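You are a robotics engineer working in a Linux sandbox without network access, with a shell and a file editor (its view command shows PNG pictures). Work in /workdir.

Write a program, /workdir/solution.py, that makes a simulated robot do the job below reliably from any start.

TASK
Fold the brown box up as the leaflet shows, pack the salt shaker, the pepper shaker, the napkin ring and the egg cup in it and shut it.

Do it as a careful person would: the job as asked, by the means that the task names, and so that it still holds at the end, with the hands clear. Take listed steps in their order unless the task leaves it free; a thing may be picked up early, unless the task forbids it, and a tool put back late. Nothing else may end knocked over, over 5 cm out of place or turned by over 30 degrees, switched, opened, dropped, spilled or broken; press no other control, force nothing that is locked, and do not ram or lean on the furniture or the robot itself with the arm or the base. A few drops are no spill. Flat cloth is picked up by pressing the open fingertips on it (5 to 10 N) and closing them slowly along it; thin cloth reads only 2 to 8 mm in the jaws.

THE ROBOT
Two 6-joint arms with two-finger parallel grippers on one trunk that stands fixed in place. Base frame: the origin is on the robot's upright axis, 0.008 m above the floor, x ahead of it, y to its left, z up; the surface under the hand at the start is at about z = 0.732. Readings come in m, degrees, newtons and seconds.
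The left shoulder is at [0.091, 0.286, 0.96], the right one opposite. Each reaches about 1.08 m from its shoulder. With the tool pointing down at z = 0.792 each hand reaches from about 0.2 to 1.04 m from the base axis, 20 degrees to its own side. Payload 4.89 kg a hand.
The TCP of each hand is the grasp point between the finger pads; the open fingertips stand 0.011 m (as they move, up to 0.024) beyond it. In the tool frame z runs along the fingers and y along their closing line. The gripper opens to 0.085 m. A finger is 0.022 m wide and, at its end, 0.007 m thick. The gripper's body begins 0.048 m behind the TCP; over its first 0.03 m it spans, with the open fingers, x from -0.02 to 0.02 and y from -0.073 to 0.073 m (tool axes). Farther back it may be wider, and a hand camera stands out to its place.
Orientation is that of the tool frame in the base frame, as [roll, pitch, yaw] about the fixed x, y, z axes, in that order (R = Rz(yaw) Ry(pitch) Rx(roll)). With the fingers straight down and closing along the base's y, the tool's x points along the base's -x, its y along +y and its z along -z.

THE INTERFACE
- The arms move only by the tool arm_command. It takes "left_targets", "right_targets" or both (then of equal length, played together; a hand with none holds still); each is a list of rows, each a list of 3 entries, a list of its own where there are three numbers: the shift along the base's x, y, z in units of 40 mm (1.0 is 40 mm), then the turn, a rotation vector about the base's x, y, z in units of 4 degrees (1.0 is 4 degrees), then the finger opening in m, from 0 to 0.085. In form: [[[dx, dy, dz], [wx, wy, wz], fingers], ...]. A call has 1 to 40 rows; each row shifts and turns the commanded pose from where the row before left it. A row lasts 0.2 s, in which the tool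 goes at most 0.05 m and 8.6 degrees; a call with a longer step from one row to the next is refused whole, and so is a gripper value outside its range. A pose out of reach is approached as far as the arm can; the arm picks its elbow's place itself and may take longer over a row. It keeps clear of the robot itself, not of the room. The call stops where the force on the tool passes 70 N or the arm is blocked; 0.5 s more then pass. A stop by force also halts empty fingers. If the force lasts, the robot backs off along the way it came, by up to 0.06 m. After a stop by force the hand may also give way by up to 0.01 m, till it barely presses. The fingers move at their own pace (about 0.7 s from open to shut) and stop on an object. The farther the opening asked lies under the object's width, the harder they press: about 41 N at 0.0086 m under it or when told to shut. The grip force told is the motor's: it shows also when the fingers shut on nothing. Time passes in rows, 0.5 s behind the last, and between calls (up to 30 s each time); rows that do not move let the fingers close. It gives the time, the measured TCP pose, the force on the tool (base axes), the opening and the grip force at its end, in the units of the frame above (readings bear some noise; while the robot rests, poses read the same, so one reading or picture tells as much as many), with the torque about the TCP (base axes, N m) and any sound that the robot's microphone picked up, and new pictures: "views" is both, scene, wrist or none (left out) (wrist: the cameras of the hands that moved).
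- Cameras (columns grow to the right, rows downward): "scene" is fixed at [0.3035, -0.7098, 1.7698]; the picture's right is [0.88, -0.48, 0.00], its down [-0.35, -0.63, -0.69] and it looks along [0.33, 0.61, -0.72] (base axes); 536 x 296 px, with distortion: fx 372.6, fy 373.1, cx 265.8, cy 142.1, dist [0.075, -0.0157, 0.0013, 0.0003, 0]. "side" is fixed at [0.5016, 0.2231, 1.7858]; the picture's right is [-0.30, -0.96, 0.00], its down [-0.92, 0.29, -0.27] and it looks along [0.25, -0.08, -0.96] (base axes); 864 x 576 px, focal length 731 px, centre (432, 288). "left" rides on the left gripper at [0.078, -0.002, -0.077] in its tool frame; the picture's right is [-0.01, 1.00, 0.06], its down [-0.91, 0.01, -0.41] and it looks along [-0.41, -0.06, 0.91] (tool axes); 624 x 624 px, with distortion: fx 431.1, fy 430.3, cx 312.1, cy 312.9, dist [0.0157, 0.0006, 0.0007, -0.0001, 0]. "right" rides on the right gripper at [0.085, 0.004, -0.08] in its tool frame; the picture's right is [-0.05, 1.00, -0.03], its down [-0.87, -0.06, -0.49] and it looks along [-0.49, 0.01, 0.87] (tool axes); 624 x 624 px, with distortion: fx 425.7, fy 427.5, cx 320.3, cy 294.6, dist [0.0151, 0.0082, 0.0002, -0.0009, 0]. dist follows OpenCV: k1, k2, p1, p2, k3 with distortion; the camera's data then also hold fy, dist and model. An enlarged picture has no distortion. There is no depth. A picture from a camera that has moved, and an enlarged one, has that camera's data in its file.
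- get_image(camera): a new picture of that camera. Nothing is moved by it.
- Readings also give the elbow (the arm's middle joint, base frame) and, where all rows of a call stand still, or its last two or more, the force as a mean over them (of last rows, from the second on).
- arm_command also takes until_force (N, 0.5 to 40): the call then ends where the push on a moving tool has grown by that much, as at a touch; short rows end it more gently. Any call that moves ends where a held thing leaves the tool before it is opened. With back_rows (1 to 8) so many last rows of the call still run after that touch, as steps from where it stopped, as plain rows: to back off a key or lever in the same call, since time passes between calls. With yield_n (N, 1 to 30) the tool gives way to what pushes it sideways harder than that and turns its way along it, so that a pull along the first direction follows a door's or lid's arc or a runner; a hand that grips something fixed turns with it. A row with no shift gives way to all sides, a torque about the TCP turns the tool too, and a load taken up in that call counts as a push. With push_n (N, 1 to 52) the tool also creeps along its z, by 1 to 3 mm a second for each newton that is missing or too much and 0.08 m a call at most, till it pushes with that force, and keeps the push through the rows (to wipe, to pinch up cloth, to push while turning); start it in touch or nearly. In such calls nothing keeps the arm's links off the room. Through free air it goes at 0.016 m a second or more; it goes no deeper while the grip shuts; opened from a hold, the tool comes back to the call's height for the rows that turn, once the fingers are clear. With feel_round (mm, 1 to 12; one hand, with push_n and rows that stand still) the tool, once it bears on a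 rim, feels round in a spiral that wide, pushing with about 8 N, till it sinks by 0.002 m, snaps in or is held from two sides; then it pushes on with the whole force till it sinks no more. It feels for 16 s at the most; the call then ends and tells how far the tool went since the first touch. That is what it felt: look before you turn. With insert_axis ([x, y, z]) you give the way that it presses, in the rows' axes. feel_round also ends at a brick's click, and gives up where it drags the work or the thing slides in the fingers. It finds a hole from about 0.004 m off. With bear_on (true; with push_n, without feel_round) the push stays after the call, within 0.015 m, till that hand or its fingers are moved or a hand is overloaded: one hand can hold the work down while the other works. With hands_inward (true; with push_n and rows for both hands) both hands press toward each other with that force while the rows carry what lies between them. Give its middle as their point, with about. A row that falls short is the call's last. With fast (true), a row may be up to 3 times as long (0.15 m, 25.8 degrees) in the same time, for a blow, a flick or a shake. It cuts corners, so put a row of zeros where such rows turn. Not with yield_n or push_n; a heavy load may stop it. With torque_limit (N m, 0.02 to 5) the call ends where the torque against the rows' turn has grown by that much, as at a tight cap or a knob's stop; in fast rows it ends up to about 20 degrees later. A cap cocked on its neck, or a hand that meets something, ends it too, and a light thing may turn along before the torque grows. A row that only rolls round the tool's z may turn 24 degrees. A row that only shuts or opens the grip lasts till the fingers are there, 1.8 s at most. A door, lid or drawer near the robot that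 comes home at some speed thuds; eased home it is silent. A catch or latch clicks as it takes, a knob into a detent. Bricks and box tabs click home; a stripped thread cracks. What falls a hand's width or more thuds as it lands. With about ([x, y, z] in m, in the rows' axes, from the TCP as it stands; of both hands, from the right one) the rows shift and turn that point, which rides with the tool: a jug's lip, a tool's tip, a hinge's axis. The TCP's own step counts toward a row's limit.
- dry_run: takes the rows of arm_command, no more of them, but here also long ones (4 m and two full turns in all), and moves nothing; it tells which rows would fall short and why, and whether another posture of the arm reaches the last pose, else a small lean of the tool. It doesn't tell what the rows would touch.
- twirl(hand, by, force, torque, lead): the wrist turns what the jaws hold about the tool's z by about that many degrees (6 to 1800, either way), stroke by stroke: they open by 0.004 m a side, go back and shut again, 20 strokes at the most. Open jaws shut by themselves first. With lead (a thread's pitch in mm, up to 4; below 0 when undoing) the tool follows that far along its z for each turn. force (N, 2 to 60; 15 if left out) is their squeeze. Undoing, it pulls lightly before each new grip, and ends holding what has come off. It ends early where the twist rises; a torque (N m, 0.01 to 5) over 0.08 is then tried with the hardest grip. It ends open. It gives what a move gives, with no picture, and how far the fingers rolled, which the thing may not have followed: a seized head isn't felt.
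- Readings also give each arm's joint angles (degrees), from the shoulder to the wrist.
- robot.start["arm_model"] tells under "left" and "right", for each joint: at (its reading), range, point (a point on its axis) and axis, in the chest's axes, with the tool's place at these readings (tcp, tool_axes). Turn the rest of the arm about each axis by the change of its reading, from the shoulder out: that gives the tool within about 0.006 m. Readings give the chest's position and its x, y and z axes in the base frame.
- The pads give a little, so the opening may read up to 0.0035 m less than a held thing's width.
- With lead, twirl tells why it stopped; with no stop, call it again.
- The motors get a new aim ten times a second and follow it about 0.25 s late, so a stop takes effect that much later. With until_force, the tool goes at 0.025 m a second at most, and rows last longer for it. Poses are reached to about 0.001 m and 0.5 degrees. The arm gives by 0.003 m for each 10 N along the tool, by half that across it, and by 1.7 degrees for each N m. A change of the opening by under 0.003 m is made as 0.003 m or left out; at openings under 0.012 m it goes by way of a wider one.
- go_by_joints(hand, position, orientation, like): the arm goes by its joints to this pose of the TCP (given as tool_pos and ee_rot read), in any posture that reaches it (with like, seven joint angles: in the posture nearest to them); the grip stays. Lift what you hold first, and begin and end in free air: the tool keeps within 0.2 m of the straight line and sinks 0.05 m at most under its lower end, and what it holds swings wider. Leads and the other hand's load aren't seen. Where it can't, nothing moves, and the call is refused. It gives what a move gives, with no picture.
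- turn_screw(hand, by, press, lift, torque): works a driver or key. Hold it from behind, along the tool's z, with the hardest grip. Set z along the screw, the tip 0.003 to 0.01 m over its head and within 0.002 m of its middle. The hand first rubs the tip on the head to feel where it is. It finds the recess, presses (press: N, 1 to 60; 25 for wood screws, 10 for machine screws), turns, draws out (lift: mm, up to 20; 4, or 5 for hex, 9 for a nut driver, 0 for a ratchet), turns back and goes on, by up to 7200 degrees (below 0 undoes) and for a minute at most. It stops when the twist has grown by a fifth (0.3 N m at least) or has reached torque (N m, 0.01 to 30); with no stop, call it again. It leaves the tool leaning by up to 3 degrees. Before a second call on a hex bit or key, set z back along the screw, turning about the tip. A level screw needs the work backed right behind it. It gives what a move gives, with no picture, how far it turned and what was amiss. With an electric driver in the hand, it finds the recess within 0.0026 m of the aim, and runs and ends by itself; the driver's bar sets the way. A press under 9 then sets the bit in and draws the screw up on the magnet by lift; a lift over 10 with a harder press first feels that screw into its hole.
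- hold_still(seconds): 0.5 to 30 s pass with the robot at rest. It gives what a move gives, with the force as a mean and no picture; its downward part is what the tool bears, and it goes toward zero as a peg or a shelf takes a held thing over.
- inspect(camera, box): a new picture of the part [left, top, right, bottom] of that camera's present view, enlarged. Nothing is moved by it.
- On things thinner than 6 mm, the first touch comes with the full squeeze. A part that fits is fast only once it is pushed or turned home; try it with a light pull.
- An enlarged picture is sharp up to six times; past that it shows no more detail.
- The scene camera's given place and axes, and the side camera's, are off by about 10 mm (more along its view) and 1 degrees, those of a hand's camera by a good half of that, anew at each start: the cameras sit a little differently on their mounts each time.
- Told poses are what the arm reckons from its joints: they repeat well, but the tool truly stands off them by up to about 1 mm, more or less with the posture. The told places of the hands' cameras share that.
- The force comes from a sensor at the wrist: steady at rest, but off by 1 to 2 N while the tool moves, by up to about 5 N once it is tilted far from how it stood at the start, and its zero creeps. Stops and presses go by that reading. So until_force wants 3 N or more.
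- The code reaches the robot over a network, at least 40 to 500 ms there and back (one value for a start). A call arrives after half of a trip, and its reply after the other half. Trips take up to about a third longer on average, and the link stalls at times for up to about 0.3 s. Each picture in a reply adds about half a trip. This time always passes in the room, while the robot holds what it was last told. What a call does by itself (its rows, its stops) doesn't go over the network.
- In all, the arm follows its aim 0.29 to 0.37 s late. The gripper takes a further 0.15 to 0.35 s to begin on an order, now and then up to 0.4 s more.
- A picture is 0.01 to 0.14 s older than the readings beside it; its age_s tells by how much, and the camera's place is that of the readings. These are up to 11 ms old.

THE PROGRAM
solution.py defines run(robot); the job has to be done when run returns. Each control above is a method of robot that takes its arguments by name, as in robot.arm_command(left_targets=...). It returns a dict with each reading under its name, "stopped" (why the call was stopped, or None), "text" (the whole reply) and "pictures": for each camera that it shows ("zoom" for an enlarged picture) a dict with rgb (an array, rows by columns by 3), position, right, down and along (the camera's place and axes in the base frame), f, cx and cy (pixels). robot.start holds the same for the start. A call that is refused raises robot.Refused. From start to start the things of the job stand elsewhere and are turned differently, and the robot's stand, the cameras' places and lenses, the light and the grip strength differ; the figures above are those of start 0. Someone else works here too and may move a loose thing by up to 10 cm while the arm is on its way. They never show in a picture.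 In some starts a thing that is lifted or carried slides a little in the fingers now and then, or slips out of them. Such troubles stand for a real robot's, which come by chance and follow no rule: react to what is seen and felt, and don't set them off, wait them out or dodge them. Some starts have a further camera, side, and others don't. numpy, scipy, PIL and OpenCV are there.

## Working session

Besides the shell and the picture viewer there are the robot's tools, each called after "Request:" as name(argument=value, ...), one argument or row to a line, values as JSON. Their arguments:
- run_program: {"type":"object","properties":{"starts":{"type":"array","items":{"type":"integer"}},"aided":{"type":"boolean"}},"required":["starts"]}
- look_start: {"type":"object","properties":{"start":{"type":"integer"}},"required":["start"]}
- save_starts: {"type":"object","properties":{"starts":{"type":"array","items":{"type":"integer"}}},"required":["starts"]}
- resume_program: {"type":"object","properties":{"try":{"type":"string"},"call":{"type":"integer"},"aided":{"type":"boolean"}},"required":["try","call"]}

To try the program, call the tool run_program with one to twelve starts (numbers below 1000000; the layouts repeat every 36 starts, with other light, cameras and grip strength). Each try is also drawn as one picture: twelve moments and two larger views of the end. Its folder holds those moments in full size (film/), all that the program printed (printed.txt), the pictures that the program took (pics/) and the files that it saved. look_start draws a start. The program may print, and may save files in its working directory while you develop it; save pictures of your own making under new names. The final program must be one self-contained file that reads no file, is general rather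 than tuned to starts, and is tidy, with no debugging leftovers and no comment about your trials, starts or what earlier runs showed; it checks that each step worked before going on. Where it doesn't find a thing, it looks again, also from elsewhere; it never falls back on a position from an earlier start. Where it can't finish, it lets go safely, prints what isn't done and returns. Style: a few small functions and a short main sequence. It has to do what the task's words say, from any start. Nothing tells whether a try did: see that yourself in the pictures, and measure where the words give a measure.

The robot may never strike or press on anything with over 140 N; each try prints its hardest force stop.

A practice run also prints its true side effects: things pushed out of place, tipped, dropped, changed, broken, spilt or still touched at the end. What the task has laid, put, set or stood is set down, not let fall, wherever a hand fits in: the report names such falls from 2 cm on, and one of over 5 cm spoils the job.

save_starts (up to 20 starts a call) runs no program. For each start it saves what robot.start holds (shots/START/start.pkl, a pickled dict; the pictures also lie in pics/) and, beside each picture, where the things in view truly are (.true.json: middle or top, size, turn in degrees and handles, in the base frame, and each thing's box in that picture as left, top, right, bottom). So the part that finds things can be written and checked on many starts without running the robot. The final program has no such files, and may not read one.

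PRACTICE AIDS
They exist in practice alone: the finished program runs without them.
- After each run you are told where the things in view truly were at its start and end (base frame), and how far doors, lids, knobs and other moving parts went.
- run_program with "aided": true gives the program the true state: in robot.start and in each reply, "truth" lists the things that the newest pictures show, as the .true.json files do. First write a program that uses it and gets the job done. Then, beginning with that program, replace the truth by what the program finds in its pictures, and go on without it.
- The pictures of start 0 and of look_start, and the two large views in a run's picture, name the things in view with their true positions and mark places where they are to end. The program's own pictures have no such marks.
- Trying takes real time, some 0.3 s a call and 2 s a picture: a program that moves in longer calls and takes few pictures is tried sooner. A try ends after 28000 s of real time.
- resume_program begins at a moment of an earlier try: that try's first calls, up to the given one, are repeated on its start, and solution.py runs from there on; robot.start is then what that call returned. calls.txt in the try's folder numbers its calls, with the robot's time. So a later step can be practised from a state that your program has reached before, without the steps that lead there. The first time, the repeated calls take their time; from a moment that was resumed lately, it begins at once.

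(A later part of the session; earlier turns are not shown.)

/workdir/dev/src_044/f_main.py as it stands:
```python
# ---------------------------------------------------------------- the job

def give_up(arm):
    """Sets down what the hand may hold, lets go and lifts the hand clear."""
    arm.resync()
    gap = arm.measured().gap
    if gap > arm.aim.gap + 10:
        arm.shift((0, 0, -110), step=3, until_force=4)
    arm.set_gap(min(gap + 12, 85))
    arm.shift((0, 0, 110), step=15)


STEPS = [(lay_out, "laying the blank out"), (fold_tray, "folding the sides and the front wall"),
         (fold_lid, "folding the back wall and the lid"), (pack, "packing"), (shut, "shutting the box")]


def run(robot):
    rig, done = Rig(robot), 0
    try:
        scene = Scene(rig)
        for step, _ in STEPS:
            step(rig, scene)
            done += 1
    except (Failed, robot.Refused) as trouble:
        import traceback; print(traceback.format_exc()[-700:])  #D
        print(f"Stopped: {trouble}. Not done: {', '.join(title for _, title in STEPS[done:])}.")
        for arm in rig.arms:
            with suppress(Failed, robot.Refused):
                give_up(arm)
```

```bash
cd /workdir && ls && cat solution.py && cat src/e_pack.py
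```

```text
dev
pics
runs
shots
solution.py
src
start0
import sys; sys.path.insert(0,'/workdir/dev')
import sol,live
from proxy import wrap
def main(robot):
    rig,scene=live.attach(robot,'049_start40052',367,746.4)
    left, right = rig.arms
    left.aim=left.aim._replace(gap=0); right.aim=right.aim._replace(gap=70)
    b=sol.bring_lid_over
    def first(*a): sol.bring_lid_over=b
    sol.bring_lid_over=first
    sol.shut(rig,scene)
run=wrap(main)
# ---------------------------------------------------------------- packing

SLOTS = [(-8 + x * spread, y * spread, CARD) for spread in (1, 1.3) for y in (-35, 35) for x in (30, -30)]
BESIDE_TRAY = [(x, y, 0) for x in (-40, 40, 120, 200) for y in (180, 250)]
GRIP_HEIGHT = {"salt shaker": 14, "pepper shaker": 14, "napkin ring": 10, "egg cup": 20}
OPEN, SHUT = 62, 20  # jaw openings about a thing
CARRY, LAST_LOOK = 80, 42  # heights of the hand above a grasp
Grasp = namedtuple("Grasp", "name foot camera lean")


def grasp_pose(grasp, gap, above=0):
    """Fingers about a thing, with the wrist leant away from the camera's side."""
    axes = hand(grasp.camera, grasp.lean, grasp.camera + 180)
    return Pose(grasp.foot + (0, 0, GRIP_HEIGHT[grasp.name] + 10 + above) + 10 * axes[:, 2], axes, gap)


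def approach_pose(grasp, above):
    """The open hand drawn back along its fingers, where its camera has the thing in view."""
    tip, axes, gap = grasp_pose(grasp, OPEN, above - LAST_LOOK)
    return Pose(tip + LAST_LOOK * axes[:, 2] / axes[2, 2], axes, gap)


def hand_points(pose):
    """Points on the outside of the fingers, the gripper's body and its camera."""
    finger = ((0, 11, 0), (0, 11, 6), (6, 11, 13), (20, 11, 0), (20, 11, 13), (36, 11, 0), (36, 11, 14),
              (42, 14, 26), (47, 14, 32), (55, 16, 0), (60, 18, 36), (80, 20, 40))
    points = [(x * wide, y * (pose.gap / 2 + out), -back)
              for back, wide, out in finger for x in (-1, 0, 1) for y in (-1, 1)]
    points += [(x, y, -back) for x in (100, -58) for y in (-25, 25) for back in range(105, 146, 10)]
    return pose.tip + np.array(points) @ pose.axes.T


def depth_in_tray(box, points):
    """How far these points are inside the tray's walls."""
    x, y, _ = box.into(points).T
    return np.min([78 - x, x + 81, 89 - abs(y)], 0)


def other_feet(scene, name):
    return [foot for other, foot in scene.things.items() if other != name and foot is not None]


def can_take(arm, scene, grasp, heights, reach=FULL_REACH):
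    """Whether the arm gets to these heights above the grasp, and its last joint turns that far."""
    pose = grasp_pose(grasp, OPEN)
    x, y, _ = arm.wrist(pose.tip, pose.axes)[0] - arm.shoulder
    return (abs(grasp.camera - 180 - np.degrees(np.arctan2(y, x))) < 166
            and scene.reaches(arm, [pose.tip + (0, 0, height) for height in heights], pose.axes, reach))


def hand_room(arm, scene, grasp, gap):
    """The least gap between the hand in this grasp and all else, less a toll for a stretched arm."""
    points = hand_points(grasp_pose(grasp, gap))
    x, y, z = scene.box.into(points).T
    depth = depth_in_tray(scene.box, points)
    gaps = [np.maximum(depth if depth_in_tray(scene.box, grasp.foot) > 0 else -depth - 10, z - 57),
            np.max([x + 90, abs(y) - 92, z + 0.75 * (x + 80)], 0), lookup(scene.room, points)]
    gaps += [np.hypot(np.linalg.norm((points - foot)[:, :2], axis=1), 2 * np.maximum(z - 44, 0)) - 23
             for foot in other_feet(scene, grasp.name)]
    return min(np.min(gaps), 15) - 5 * (not can_take(arm, scene, grasp, (0, CARRY), REACH))


def plan_pick(arm, scene, name):
    """The most upright grasp within reach that leaves the hand room."""
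    def merit(grasp):
        return hand_room(arm, scene, grasp, OPEN) - 0.25 * grasp.lean - 0.01 * abs(grasp.camera - 180)
    grasps = [Grasp(name, scene.things[name], camera, lean) for camera in range(0, 346, 5) for lean in range(0, 56, 5)]
    grasps = [grasp for grasp in grasps if can_take(arm, scene, grasp, (0, CARRY))]
    if not grasps:
        raise Failed(f"the {name} is out of reach")
    print("pick", *max(grasps, key=merit), max(map(merit, grasps)))  #D
    return max(grasps, key=merit)


def way_between(held, goal):
    return [held._replace(foot=foot, camera=camera)
            for foot, camera in zip(np.linspace(held.foot, goal.foot, 7), np.linspace(held.camera, goal.camera, 7))]


def plan_put(arm, scene, held, gap):
    """The free place in the tray that leaves the opening fingers the most room; if the thing is held too
    aslant for any, a place beside the tray from which it can be taken anew."""
    def merit(goal):
        free = min([np.linalg.norm(goal.foot - foot) - 46 for foot in other_feet(scene, held.name)], default=99)
        room = hand_room(arm, scene, goal, gap)
        room = min(room, 3 * free, 6) if depth_in_tray(scene.box, goal.foot) > 0 else min(room, free / 4) - 18
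        return room - 0.005 * abs(goal.camera - held.camera)
    goals = [held._replace(foot=scene.box.out(place), camera=camera)
             for place in SLOTS + BESIDE_TRAY for camera in range(0, 331, 10)]
    for goal in sorted(goals, key=merit, reverse=True):
        if all(can_take(arm, scene, grasp, (0, CARRY)) for grasp in way_between(held, goal)[1:]):
            print("put", scene.box.into(goal.foot), goal[2:], merit(goal))  #D
            return goal
    raise Failed(f"the {held.name} cannot be brought to the box")


def look_for(scene, name, views, near=None):
    """The thing's foot on the table or in the tray, or None."""
    x, y, _ = np.moveaxis(scene.box.into(level(GRID, 0)), -1, 0)
    likely = scene.likely[name] * ((x > -EAR_X) | (abs(y) > FLOOR_Y + 15))
    if near is not None:
        likely *= np.interp(np.linalg.norm(GRID - near[:2], axis=-1), (20, 125, 135), (1, 0.5, 0))
    walls = [scene.box.out([*wall, *np.clip(wall, (-78, -86, 0), (75, 86, 55))]) for wall in TRAY[1:]]
    foot = find_thing(views, name, scene.table.origin[2], likely, walls)
    if foot is not None and depth_in_tray(scene.box, foot) > 0:
        foot[2] += CARD
    return foot


def pick(arm, scene, name):
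    """Comes down on the thing, seeing on the way that it is still there; returns the grasp, or None."""
    grasp = plan_pick(arm, scene, name)
    halfway = Pose((arm.aim.tip + approach_pose(grasp, CARRY).tip) / 2,
                   hand(grasp.camera / 2 + 90, grasp.lean / 2, grasp.camera + 180), OPEN)
    arm.go(halfway)
    for above in (CARRY, LAST_LOOK):
        arm.go(*[approach_pose(grasp, above)] * 3)
        foot = scene.things[name] = look_for(scene, name, [arm.look()], grasp.foot)
        print("seen", foot)  #D
        if foot is None or np.linalg.norm(foot - grasp.foot) > 15:
            break
        grasp = grasp._replace(foot=foot)
    else:
        if not arm.go(grasp_pose(grasp, OPEN), step=5, until_force=4) and SHUT + 4 < arm.set_gap(SHUT) < OPEN - 6:
            return grasp
        scene.things[name] = None
    scene.likely[name][np.linalg.norm(GRID - grasp.foot[:2], axis=-1) < 40] *= 0.7
    arm.set_gap(OPEN)
    arm.go(approach_pose(grasp, CARRY), halfway)
    return None


def put(arm, scene, held):
    """Carries the held thing over, sets it down and lets go; returns whether it stayed in the hand till then."""
    gap = arm.measured().gap + 9

    def holding():
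        return arm.measured().gap > SHUT + 4
    for _ in range(3):
        goal = plan_put(arm, scene, held, gap)
        arm.go(*[grasp_pose(grasp, SHUT, CARRY) for grasp in way_between(held, goal)], step=20)
        held, tray_moved = goal, False
        with suppress(Failed):
            tray_moved = scene.locate([each.look() for each in arm.rig.arms], TRAY, BEHIND_TRAY) > 5
        if not (holding() and tray_moved):
            break
    if holding():
        arm.go(grasp_pose(goal, SHUT, -6), step=4, until_force=4)
        print("down", arm.measured().tip - grasp_pose(goal, SHUT).tip)  #D
    arrived = holding()
    scene.things[held.name] = goal.foot if arrived else None
    arm.set_gap(gap)
    lift(arm, scene.box.origin[2] + 110)
    arm.go(raised(arm.aim, 50)._replace(axes=hand(goal.camera / 2 + 90)))
    return arrived


def stowed(scene, name, tries):
    """Whether the thing is in the tray and, unless that was tried for often, clear of where wings and flap go."""
    foot = scene.things[name]
    if foot is None or depth_in_tray(scene.box, foot) < 0:
        return False
    x, y, _ = scene.box.into(foot)
    return tries >= 5 or (-62 < x < 44 and abs(y) < 56)


def pack(rig, scene, packed=()):
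    """Packs the things in their order; one that was moved or has slipped is looked for and taken anew."""
    arm, tries = rig.left, Counter()
    while True:
        views = find_box(rig, scene)
        for name in packed:
            foot = look_for(scene, name, views, scene.things[name])
            if foot is not None:
                scene.things[name] = foot
        packed = [name for name in packed if stowed(scene, name, tries[name])]
        print("packed", [scene.box.into(scene.things[name])[:2] for name in packed])  #D
        if len(packed) == len(THINGS):
            return
        name = next(name for name in THINGS if name not in packed)
        tries[name] += 1
        if tries[name] > 9:
            raise Failed(f"the {name} could not be packed")
        if scene.things[name] is None:
            views += survey(rig, 40 * (tries[name] % 3 - 1))
            for other in THINGS.keys() - packed:
                scene.things[other] = look_for(scene, other, views)
        ready = scene.box.pose((0, 150, 180), hand(180), OPEN)
        rig.move({arm: [ready], rig.right: [scene.box.pose((0, -330, 330), hand(-90), 85)]})
        held = scene.things[name] is not None and pick(arm, scene, name)
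        if held and put(arm, scene, held) or tries[name] >= 5:
            packed.append(name)
        arm.go(ready)


# ---------------------------------------------------------------- shutting

def sweep_pose(back, angle):
    """Shut fingertips behind the lid, when it stands at this angle from lying open."""
    wall = np.interp(angle, (0, 45, 110), (0, 45, 90))
    along = np.interp(angle, (30, 65, 100, 150), (150, 145, 125, 48))
    place = vec(0, CARD / 2) + WALL * unit(wall) + along * unit(angle) + 4.6 * unit(angle - 90)
    return back.pose(*place, np.interp(angle, (60, 120), (22, 32)), 0)


def tuck_pose(front, rise, bend):
    """One fingertip on the lid, which rises by so much, and the other on its flap, which is so far bent."""
    corner = vec(-FLOOR_X, CARD / 2 + WALL) + LID * unit(rise)
    place = corner + 27 * unit(rise - bend) + CARD / 2 * unit(rise - bend + 90)
    depth = (corner - place) @ unit(rise + 90) + CARD / 2
    return front.pose(*place, np.degrees(np.arcsin(depth / 70)) - rise, 70)


def bring_lid_over(rig, box):
    """The left hand sweeps the lid up and over; the right one first backs the box, then takes the lid on."""
    left, right = rig.arms
    back, front = Crease(left, box.child(-FLOOR_X, 0, 180), LID, camera=-90), Crease(right, box, FLAP)
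    start = back.pose(242, 38, 12, 0)
    rig.move({left: [raised(start, 180)], right: [front.pose(115, 110, 15, 0)]})
    right.go(front.pose(108, 36, 15, 0), front.pose(100, 34, 15, 0), step=20)
    left.go(start)
    left.go(back.pose(205, 38, 22, 0), *[sweep_pose(back, angle) for angle in np.linspace(20, 132, 22)], step=20)
    right.go(front.pose(135, 70, 10, 0), front.pose(140, 170, 5, 0))
    left.go(*[sweep_pose(back, angle) for angle in np.linspace(135, 152, 6)])
    right.go(*[front.pose(98, 150, 0, 70)] * 2)
    right.go(front.pose(98, 115, 0, 70), step=8)
    left.shift(box.axes @ (-25, 0, 30))


def tuck_lid_in(rig, box, limit):
    """The left hand backs the box; the right one tucks the flap in behind the front wall and presses the lid
    home. A lid that takes more force than the limit is let up again."""
    left, right = rig.arms
    front = Crease(right, box, FLAP)
    tuck = [tuck_pose(front, *angles) for angles in
            ((28, 55), (28, 70), (26, 88), (23, 102), (21, 110), (17, 110), (14, 108), (11, 104))]
    press = [front.pose(80, 68, 3, 70), front.pose(81, 66, -5, 70), front.pose(81, 63.5, -7, 70)]
    left.go(box.pose((-135, 0, 110), hand(180, 20, 180), 85))
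    left.go(*[box.pose((x, 0, 36), hand(180, 20, 180), 85) for x in (-112, -98.5)], step=15)
    if right.go(*tuck, step=4, until_force=limit) or right.go(*press, step=3, until_force=limit):
        left.go(*[box.pose((-240, 0, z), hand(180, 20, 180), 85) for z in (100, 260)])
        right.go(*[pose for pose in tuck[::-1] if pose.tip[2] > right.aim.tip[2]], front.pose(120, 190, 0, 70), step=8)
        return
    rig.wait(10)
    right.shift((0, 0, 20), step=5)
    left.shift(box.axes @ (-20, 0, 0))
    rig.move({arm: [raised(arm.aim, 100)] for arm in rig.arms})


def open_lid(rig, box):
    """Lays the lid, which has sprung up, back again and holds it till its creases have set."""
    rig.move({arm: [box.pose((0, y, 260), hand(180), 0)] for arm, y in zip(rig.arms, (0, -330))})
    rig.left.go(*[box.pose((x, 0, z), hand(180), 0) for x, z in ((0, 170), (-130, 160), (-200, 105), (-240, 25))],
                step=12)
    rig.wait(10)
    lift(rig.left, box.origin[2] + 260)


def stands_out(view, box):
    """How much card, in square mm, shows beside the outline of the shut box."""
    away = 2 * ndimage.distance_transform_edt(view.silhouette(TRAY, box, 2) == 0)
    beside = box.origin + level(2 * np.argwhere((away > 10) & (away < 35)) - 380, 0)
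    return 4 * view.sample(view.masks["card"], beside).sum()


def shut(rig, scene):
    """Shuts the lid; where it stays open, lays it back and clears away what has come into its way."""
    for limit in (15, 25, 40):
        bring_lid_over(rig, scene.box)
        tuck_lid_in(rig, scene.box, limit)
        views = find_box(rig, scene, rest=())
        print("out", [stands_out(view, scene.box) for view in views])  #D
        if max(stands_out(view, scene.box) for view in views) < 100:
            return
        open_lid(rig, scene.box)
        pack(rig, scene, packed=THINGS)
    raise Failed("the lid does not stay shut")
```

```bash
cd /workdir && cat src/f_main.py && cat src/a_core.py && wc src/* dev/solution_047.py
```

```text
# ---------------------------------------------------------------- the job

def give_up(rig):
    """Sets down what the hands may hold, lets go and lifts them clear."""
    for arm in rig.arms:
        arm.resync()
        gap = arm.measured().gap
        with suppress(Failed):
            if gap > arm.aim.gap + 10:
                arm.shift((0, 0, -110), step=3, until_force=4)
            arm.set_gap(min(gap + 12, 85))
    rig.move({arm: [raised(arm.aim, 150)] for arm in rig.arms}, step=15)


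STEPS = [(lay_out, "laying the blank out"), (fold_tray, "folding the sides and the front wall"),
         (fold_lid, "folding the back wall and the lid"), (pack, "packing"), (shut, "shutting the box")]


def run(robot):
    rig, done = Rig(robot), 0
    try:
        scene = Scene(rig)
        for step, _ in STEPS:
            step(rig, scene)
            done += 1
    except (Failed, robot.Refused) as trouble:
        import traceback; print(traceback.format_exc()[-700:])  #D
        print(f"Stopped: {trouble}. Not done: {', '.join(title for _, title in STEPS[done:])}.")
        with suppress(Failed, robot.Refused):
            give_up(rig)
"""Folds a mailer box from its flat blank, packs four table things in it and shuts it.

Lengths are in mm, angles in degrees and forces in N. The box's frame lies on the table under the
middle of its floor, with x toward its front wall.
"""
import re
from collections import Counter, namedtuple
from contextlib import suppress

import cv2
import numpy as np
from scipy import ndimage
from scipy.optimize import least_squares
from scipy.spatial.transform import Rotation

# The blank: card thickness, creases of the floor, and lengths of the panels from their creases.
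CARD = 3.2
FLOOR_X, FLOOR_Y, EAR_X, WING_Y = 86.6, 91.5, 83.2, 87
WALL, WALL_TOP, LID, WING, FLAP = 53.1, 6.7, 163, 45, 44.4
HALF_OUTLINE = [(196.5, 33), (199, 34), (199, 67), (196.5, 68), (196.5, 87), (146.4, 90), (139.7, 90), (139.7, 93),
                (141.8, 94.5), (141.8, 133), (121.8, 143), (83.2, 143), (83.2, 144.8), (-83.2, 144.8), (-83.2, 143),
                (-121.8, 143), (-141.8, 133), (-141.8, 94.5), (-139.6, 93), (-139.6, 87), (-144.6, 87), (-146.6, 96),
                (-152.6, 105), (-161.6, 114), (-174.6, 123), (-194.6, 132), (-278.6, 132), (-296.6, 87), (-302.6, 87),
                (-302.6, 83), (-347, 72)]
BLANK = [np.array([(x, y, 2.7) for x, y in HALF_OUTLINE] + [(x, -y, 2.7) for x, y in HALF_OUTLINE[::-1]])]
RIM = [(-83.2, 92.8), (88.2, 92.8), (88.2, -92.8), (-83.2, -92.8)]
TRAY = [np.array([(*corner, 0.5) for corner in RIM])] + [
    np.array([(*a, 0.5), (*b, 0.5), (*b, 55), (*a, 55)]) for a, b in zip(RIM, RIM[1:] + RIM[:1])]
BEHIND_TRAY = [np.array([(-80, 80, 0), (-365, 80, 0), (-365, -80, 0), (-80, -80, 0)], float)]

Pose = namedtuple("Pose", "tip axes gap")  # middle of the fingertips, tool axes, jaw opening


class Failed(Exception):
    """A step did not work and could not be put right."""


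# ---------------------------------------------------------------- geometry

def vec(*values):
    return np.array(values, float)


def unit(angle):
    return vec(np.cos(np.radians(angle)), np.sin(np.radians(angle)))


def turn(axis, angle):
    return Rotation.from_euler(axis, angle, degrees=True).as_matrix()


def hand(camera, lean=0, toward=0):
    """Tool axes with the fingers down, the camera on one heading and the wrist leant toward another."""
    return turn("z", toward) @ turn("y", lean) @ turn("z", camera - toward) @ np.diag([1.0, -1, -1])


def tip_length(gap):
    """How far the fingertips stand beyond the TCP at this opening."""
    return np.sqrt(57.5 ** 2 - (gap / 2 - 5.7) ** 2) - 33


class Frame:
    """A level frame, given in the robot's base frame."""

    def __init__(self, x=0, y=0, z=0, yaw=0):
        self.origin, self.yaw, self.axes = vec(x, y, z), yaw, turn("z", yaw)

    def out(self, points):
        return np.asarray(points, float) @ self.axes.T + self.origin

    def into(self, points):
        return (points - self.origin) @ self.axes

    def child(self, x, y, yaw=0):
        return Frame(*self.out((x, y, 0)), self.yaw + yaw)

    def pose(self, tip, axes, gap):
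        return Pose(self.out(tip), self.axes @ axes, gap)


# ---------------------------------------------------------------- arms

class Rig:
    """The robot with its newest readings."""

    def __init__(self, robot):
        self.robot, self.state, self.clicked = robot, robot.start, False
        self.left, self.right = self.arms = Arm(self, "left", 1), Arm(self, "right", -1)

    def other(self, arm):
        return self.right if arm is self.left else self.left

    def move(self, paths, step=40, **options):
        """Plays equally long lists of poses, one for each arm; returns whether until_force ended the move."""
        rows, legs = {arm: [] for arm in paths}, []
        for leg, goals in enumerate(zip(*paths.values())):
            count = max(arm.rows_needed(goal, step) for arm, goal in zip(paths, goals))
            legs += [leg] * count
            for arm, goal in zip(paths, goals):
                rows[arm] += arm.rows_to(goal, count)
        for first in range(0, len(legs), 40):
            self.state = self.robot.arm_command(
                **{arm.name + "_targets": rows[arm][first:first + 40] for arm in paths}, **options)
            self.clicked |= "click" in self.state["text"]
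            stopped = self.state["stopped"]
            if not stopped:
                continue
            for arm in paths:
                arm.resync()
            if "left the tool" in stopped:
                row = re.search(r"row (\d+)", stopped)
                leg = legs[:first + (int(row[1]) if row else 40)][-1]
                return self.move({arm: path[leg:] for arm, path in paths.items()}, step, **options)
            if "until_force" not in options:
                raise Failed("a hand ran into something")
            return True
        if "out of reach" in self.state["text"] and any(
                np.linalg.norm(arm.measured().tip - arm.aim.tip) > 8 for arm in paths):
            raise Failed("a hand does not reach where it has to go")
        return False

    def wait(self, seconds):
        self.state = self.robot.hold_still(seconds=seconds)


class Arm:
    """One arm with its commanded pose and what is known of its camera."""

    def __init__(self, rig, name, side):
        self.rig, self.name, self.side = rig, name, side
        self.shoulder = vec(60, 420 * side, 960)
        self.aim = self.measured()
        self.mount_error = np.zeros(7)  # shift, turn and focal scale, in the camera's axes
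        self.table_colour, self.card_red = None, None

    def measured(self):
        state = self.rig.state
        axes = turn("xyz", state[self.name + "_ee_rot"])
        gap = float(np.clip(state[self.name + "_width"] * 1000, 0, 85))
        return Pose(vec(*state[self.name + "_tool_pos"]) * 1000 + axes[:, 2] * tip_length(gap), axes, gap)

    def force(self):
        return vec(*self.rig.state[self.name + "_force"])

    def resync(self):
        """Takes the measured pose as the commanded one, as the robot does after a stop."""
        tip, axes, gap = self.measured()
        self.aim = Pose(tip + axes[:, 2] * (tip_length(self.aim.gap) - tip_length(gap)), axes, self.aim.gap)

    def rows_needed(self, goal, step):
        angle = np.degrees(Rotation.from_matrix(goal.axes @ self.aim.axes.T).magnitude())
        way = np.linalg.norm(goal.tip - self.aim.tip)
        return int(max(way / step, angle / 8, abs(goal.gap - self.aim.gap) / 25) - 1e-6) + 1

    def rows_to(self, goal, count):
        """Rows that take the fingertips straight to the goal, which becomes the commanded pose."""
        start, self.aim = self.aim, goal
        spin = Rotation.from_matrix(goal.axes @ start.axes.T).as_rotvec()
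        along = Rotation.from_rotvec(np.linspace(0, spin, count + 1)).apply(start.axes[:, 2])
        lengths = tip_length(np.linspace(start.gap, goal.gap, count + 1))
        tcp = np.linspace(start.tip, goal.tip, count + 1) - along * lengths[:, None]
        return [[(shift / 40).tolist(), (np.degrees(spin) / count / 4).tolist(), float(goal.gap) / 1000]
                for shift in np.diff(tcp, axis=0)]

    def go(self, *poses, **options):
        return self.rig.move({self: poses}, **options)

    def shift(self, by, **options):
        return self.go(self.aim._replace(tip=self.aim.tip + by), **options)

    def set_gap(self, gap):
        self.go(*[self.aim._replace(gap=gap)] * 3)
        return self.measured().gap

    def look(self):
        return View(self, self.rig.robot.get_image(camera=self.name)["pictures"][self.name])

    def wrist(self, tip, axes):
        """Where the forearm ends for these fingertip places, and how far that is from the shoulder."""
        centre = tip - 262 * axes[:, 2] - self.shoulder
        heading = (np.arctan2(centre[..., 1], centre[..., 0])
                   + self.side * np.arcsin(134 / np.hypot(centre[..., 0], centre[..., 1])))
        across = np.stack([-np.sin(heading), np.cos(heading), 0 * heading], -1)
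        ahead = np.cross(axes[:, 2], across)
        end = centre + self.side * 134 * across - 100 * ahead / np.linalg.norm(ahead, axis=-1, keepdims=True)
        return end + self.shoulder, np.linalg.norm(end, axis=-1)


def raised(pose, by):
    return pose._replace(tip=pose.tip + (0, 0, by))


   192   1001   8271 src/a_core.py
   216   1455  11578 src/b_vision.py
   223   1462  11636 src/c_place.py
   304   1678  12796 src/d_fold.py
   279   1851  13725 src/e_pack.py
    30    126   1148 src/f_main.py
  1210   7340  57032 dev/solution_047.py
  2454  14913 116186 total
```

```bash
cd /workdir && cp solution.py dev/test_recover.py && cp dev/solution_047.py solution.py && cat dev/live.py && cat dev/proxy.py && cat dev/lg.sh && sed -n '/shutting$/,$p' dev/solution_047.py
```

```text
# attach a scene rebuilt from an unaided run's pictures to a resumed robot
import os,sys
def attach(robot,folder,call,z):
    d=os.getcwd(); os.chdir('/workdir/dev')
    import un,sol
    u=un.U(folder); sc=u.sc; sc.read(z,.01)
    sc.box=sol.Frame(565,0,z,-3); sc.locate([u.view(call-1),u.view(call)],sol.TRAY,sol.BEHIND_TRAY)
    V=[u.view(call-1),u.view(call)]
    for n in sol.THINGS:
        f=sol.look_for(sc,n,V,sc.box.origin)
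        if f is not None: sc.things[n]=f
    os.chdir(d); rig=u.rig
    if robot:
        rig.robot,rig.state=robot,robot.start
        for a in rig.arms: a.aim=a.measured()
    print('box',sc.box.origin,sc.box.yaw,{n:sc.box.into(f)[:2] for n,f in sc.things.items()})
    return rig,sc
if __name__=='__main__': attach(None,'049_start40052',367,746.4)
import sys, pickle, time, traceback, numpy as np
from scipy.spatial.transform import Rotation as Rot
np.set_printoptions(precision=1,suppress=True,linewidth=200)
class Proxy:
    """logs every call with the truth to log.txt, and all replies (without pixels) to replies.pkl"""
    def __init__(s,r,old=()):
        s.old=old; s.r=r; s.start=old[0][2] if old else r.start; s.Refused=r.Refused; s.n=0; s.f=open('log.txt','w'); s.A={}; s.T={}; s.R=[]; s.note(s.start,'start',{})
    def write(s,t): s.f.write(t); s.f.flush()
    def flush(s): pass
    def note(s,r,name,kw):
        out=[]
        for t in r.get('truth') or []:
            n=t['name']; s.T[n]=t
            if 'now' in t:
                k,v=''.join(w[0] for w in n.split()[2:]),round(t['now'])
                if abs(s.A.get(k,0)-v)>1: out.append('%s=%d'%(k,v)); s.A[k]=v
            elif 'inside' not in n and 'folded' not in n and 'centre' in t:
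                v=np.array([*np.array(t['centre'])*1000,t.get('yaw',0),t.get('tilt',0)]).round().astype(int)
                if abs(s.A.get(n,0)-v).max()>1: out.append('%s=%s'%(n.split()[0],','.join(map(str,v)))); s.A[n]=v
        st=[f.name for f in traceback.extract_stack() if f.filename.endswith('sol.py') and f.name not in('go','move','run','shift')]
        hs=[h for h in('left','right') if (h+'_targets' in kw or name=='hold_still') and h+'_force' in r]
        def tip(h):
            w=r[h+'_width']*1000; p=np.array(r[h+'_tool_pos'])*1000+Rot.from_euler('xyz',r[h+'_ee_rot'],degrees=True).as_matrix()[:,2]*(np.sqrt(57.5**2-(w/2-5.7)**2)-33)
            return '%s %.0f,%.0f,%.1f w%.0f F%.0f,%.0f,%.0f'%(h[0],*p,w,*r[h+'_force'])
        ex=[l[:110] for l in r['text'].split('\n') if any(k in l for k in('heard','reach','stopped in','keeps','clear')) and 'as was asked' not in l]
        s.write(' '.join([str(s.n),'%.0fs'%r.get('time_s',0),'.'.join(st[-2:]),*map(tip,hs),*out,*ex,'touch'*('as was asked' in r['text'])])+'\n')
        s.R.append((name,kw,{**r,'pictures':{k:{a:b for a,b in v.items() if a!='rgb'} for k,v in (r.get('pictures') or {}).items()}},st,dict(s.T))); s.n+=1
    def __getattr__(s,name):
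        def call(**kw):
            if s.n<len(s.old):
                assert s.old[s.n][0]==name,(s.n,name); r=s.old[s.n][2]
            else: r=getattr(s.r,name)(**kw)
            s.note(r,name,kw); return r
        return call
def wrap(main,folder=None,n=0):
    def run(robot):
        p=Proxy(robot,load('/workdir/runs/'+folder)[:n+1] if folder else ()); so=sys.stdout; sys.stdout=p
        try: main(p)
        except Exception: traceback.print_exc(file=p); so.write(traceback.format_exc()[-300:])
        finally: sys.stdout=so; pickle.dump(p.R,open('replies.pkl','wb'))
    return run
def load(folder):
    """replies with their pictures"""
    import glob, cv2
    R=pickle.load(open(folder+'/replies.pkl','rb')); F={c:sorted(glob.glob(f'{folder}/pics/*_{c}.png')) for c in('left','right')}
    for c in F:
        P=[r[2]['pictures'][c] for r in R if c in r[2]['pictures']]
        for p,f in zip([p for p in P if 'file' not in p][::-1],F[c][::-1]): p['file']=f
        for p in P: p['rgb']=cv2.imread(p['file'])[...,::-1]
    return R
# usage: lg.sh folder from to
awk -v a=$2 -v b=${3:-9999} '$2~/^[0-9]+s$/{n=$1} n>=a&&n<=b' /workdir/runs/$1/log.txt | awk '!(/look_down [lr]|\.look *$|park|__init__|lift|touch [lr]|wait/ && !/=|reach|stopped|heard/)' | sed -E 's/^([0-9]+) [0-9]+s [a-z_<>]+\./\1 /; s/-0([, ])/0\1/g' | cut -c1-190
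# ---------------------------------------------------------------- shutting

def sweep_pose(back, angle):
    """Shut fingertips behind the lid, when it stands at this angle from lying open."""
    wall = np.interp(angle, (0, 45, 110), (0, 45, 90))
    along = np.interp(angle, (30, 65, 100, 150), (150, 145, 125, 48))
    place = vec(0, CARD / 2) + WALL * unit(wall) + along * unit(angle) + 4.6 * unit(angle - 90)
    return back.pose(*place, np.interp(angle, (60, 120), (22, 32)), 0)


def tuck_pose(front, rise, bend):
    """One fingertip on the lid, which rises by so much, and the other on its flap, which is so far bent."""
    corner = vec(-FLOOR_X, CARD / 2 + WALL) + LID * unit(rise)
    place = corner + 27 * unit(rise - bend) + CARD / 2 * unit(rise - bend + 90)
    depth = (corner - place) @ unit(rise + 90) + CARD / 2
    return front.pose(*place, np.degrees(np.arcsin(depth / 70)) - rise, 70)


def bring_lid_over(rig, box):
    """The left hand sweeps the lid up and over; the right one first backs the box, then takes the lid on."""
    left, right = rig.arms
    back, front = Crease(left, box.child(-FLOOR_X, 0, 180), LID, camera=-90), Crease(right, box, FLAP)
    start = back.pose(242, 38, 12, 0)
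    rig.move({left: [raised(start, 180)], right: [front.pose(115, 110, 15, 0)]})
    right.go(front.pose(108, 36, 15, 0), front.pose(100, 34, 15, 0), step=20)
    left.go(start)
    left.go(back.pose(205, 38, 22, 0), *[sweep_pose(back, angle) for angle in np.linspace(20, 132, 22)], step=20)
    right.go(front.pose(135, 70, 10, 0), front.pose(140, 170, 5, 0))
    left.go(*[sweep_pose(back, angle) for angle in np.linspace(135, 152, 6)])
    right.go(*[front.pose(98, 150, 0, 70)] * 2)
    right.go(front.pose(98, 115, 0, 70), step=8)
    left.shift(box.axes @ (-25, 0, 30))


def tuck_lid_in(rig, box):
    """The left hand backs the box; the right one tucks the flap in behind the front wall and presses the lid home."""
    left, right = rig.arms
    front = Crease(right, box, FLAP)
    left.go(box.pose((-135, 0, 110), hand(180, 20, 180), 85))
    left.go(*[box.pose((x, 0, 36), hand(180, 20, 180), 85) for x in (-112, -98.5)], step=15)
    right.go(*[tuck_pose(front, *angles) for angles in
               ((28, 55), (28, 70), (26, 88), (23, 102), (21, 110), (17, 110), (14, 108), (11, 104))], step=4)
    right.go(front.pose(80, 68, 3, 70), front.pose(81, 66, -5, 70), front.pose(81, 63.5, -7, 70), step=3)
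    rig.wait(10)
    right.shift((0, 0, 20), step=5)
    left.shift(box.axes @ (-20, 0, 0))
    rig.move({arm: [raised(arm.aim, 100)] for arm in rig.arms})


def stands_out(view, box):
    """How much card, in square mm, shows beside the outline of the shut box."""
    away = 2 * ndimage.distance_transform_edt(view.silhouette(TRAY, box, 2) == 0)
    beside = box.origin + level(2 * np.argwhere((away > 10) & (away < 35)) - 380, 0)
    return 4 * view.sample(view.masks["card"], beside).sum()


def shut(rig, scene):
    for _ in range(3):
        bring_lid_over(rig, scene.box)
        tuck_lid_in(rig, scene.box)
        views = find_box(rig, scene, rest=())
        if max(stands_out(view, scene.box) for view in views) < 100:
            return
    raise Failed("the lid does not stay shut")


# ---------------------------------------------------------------- the job

def give_up(rig):
    """Sets down what the hands may hold, lets go and lifts them clear."""
    for arm in rig.arms:
        arm.resync()
        gap = arm.measured().gap
        with suppress(Failed):
            if gap > arm.aim.gap + 10:
                arm.shift((0, 0, -110), step=3, until_force=4)
            arm.set_gap(min(gap + 12, 85))
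    rig.move({arm: [raised(arm.aim, 150)] for arm in rig.arms}, step=15)


STEPS = [(lay_out, "laying the blank out"), (fold_tray, "folding the sides and the front wall"),
         (fold_lid, "folding the back wall and the lid"), (pack, "packing"), (shut, "shutting the box")]


def run(robot):
    rig, done = Rig(robot), 0
    try:
        scene = Scene(rig)
        for step, _ in STEPS:
            step(rig, scene)
            done += 1
    except (Failed, robot.Refused) as trouble:
        print(f"Stopped: {trouble}. Not done: {', '.join(title for _, title in STEPS[done:])}.")
        with suppress(Failed, robot.Refused):
            give_up(rig)
```

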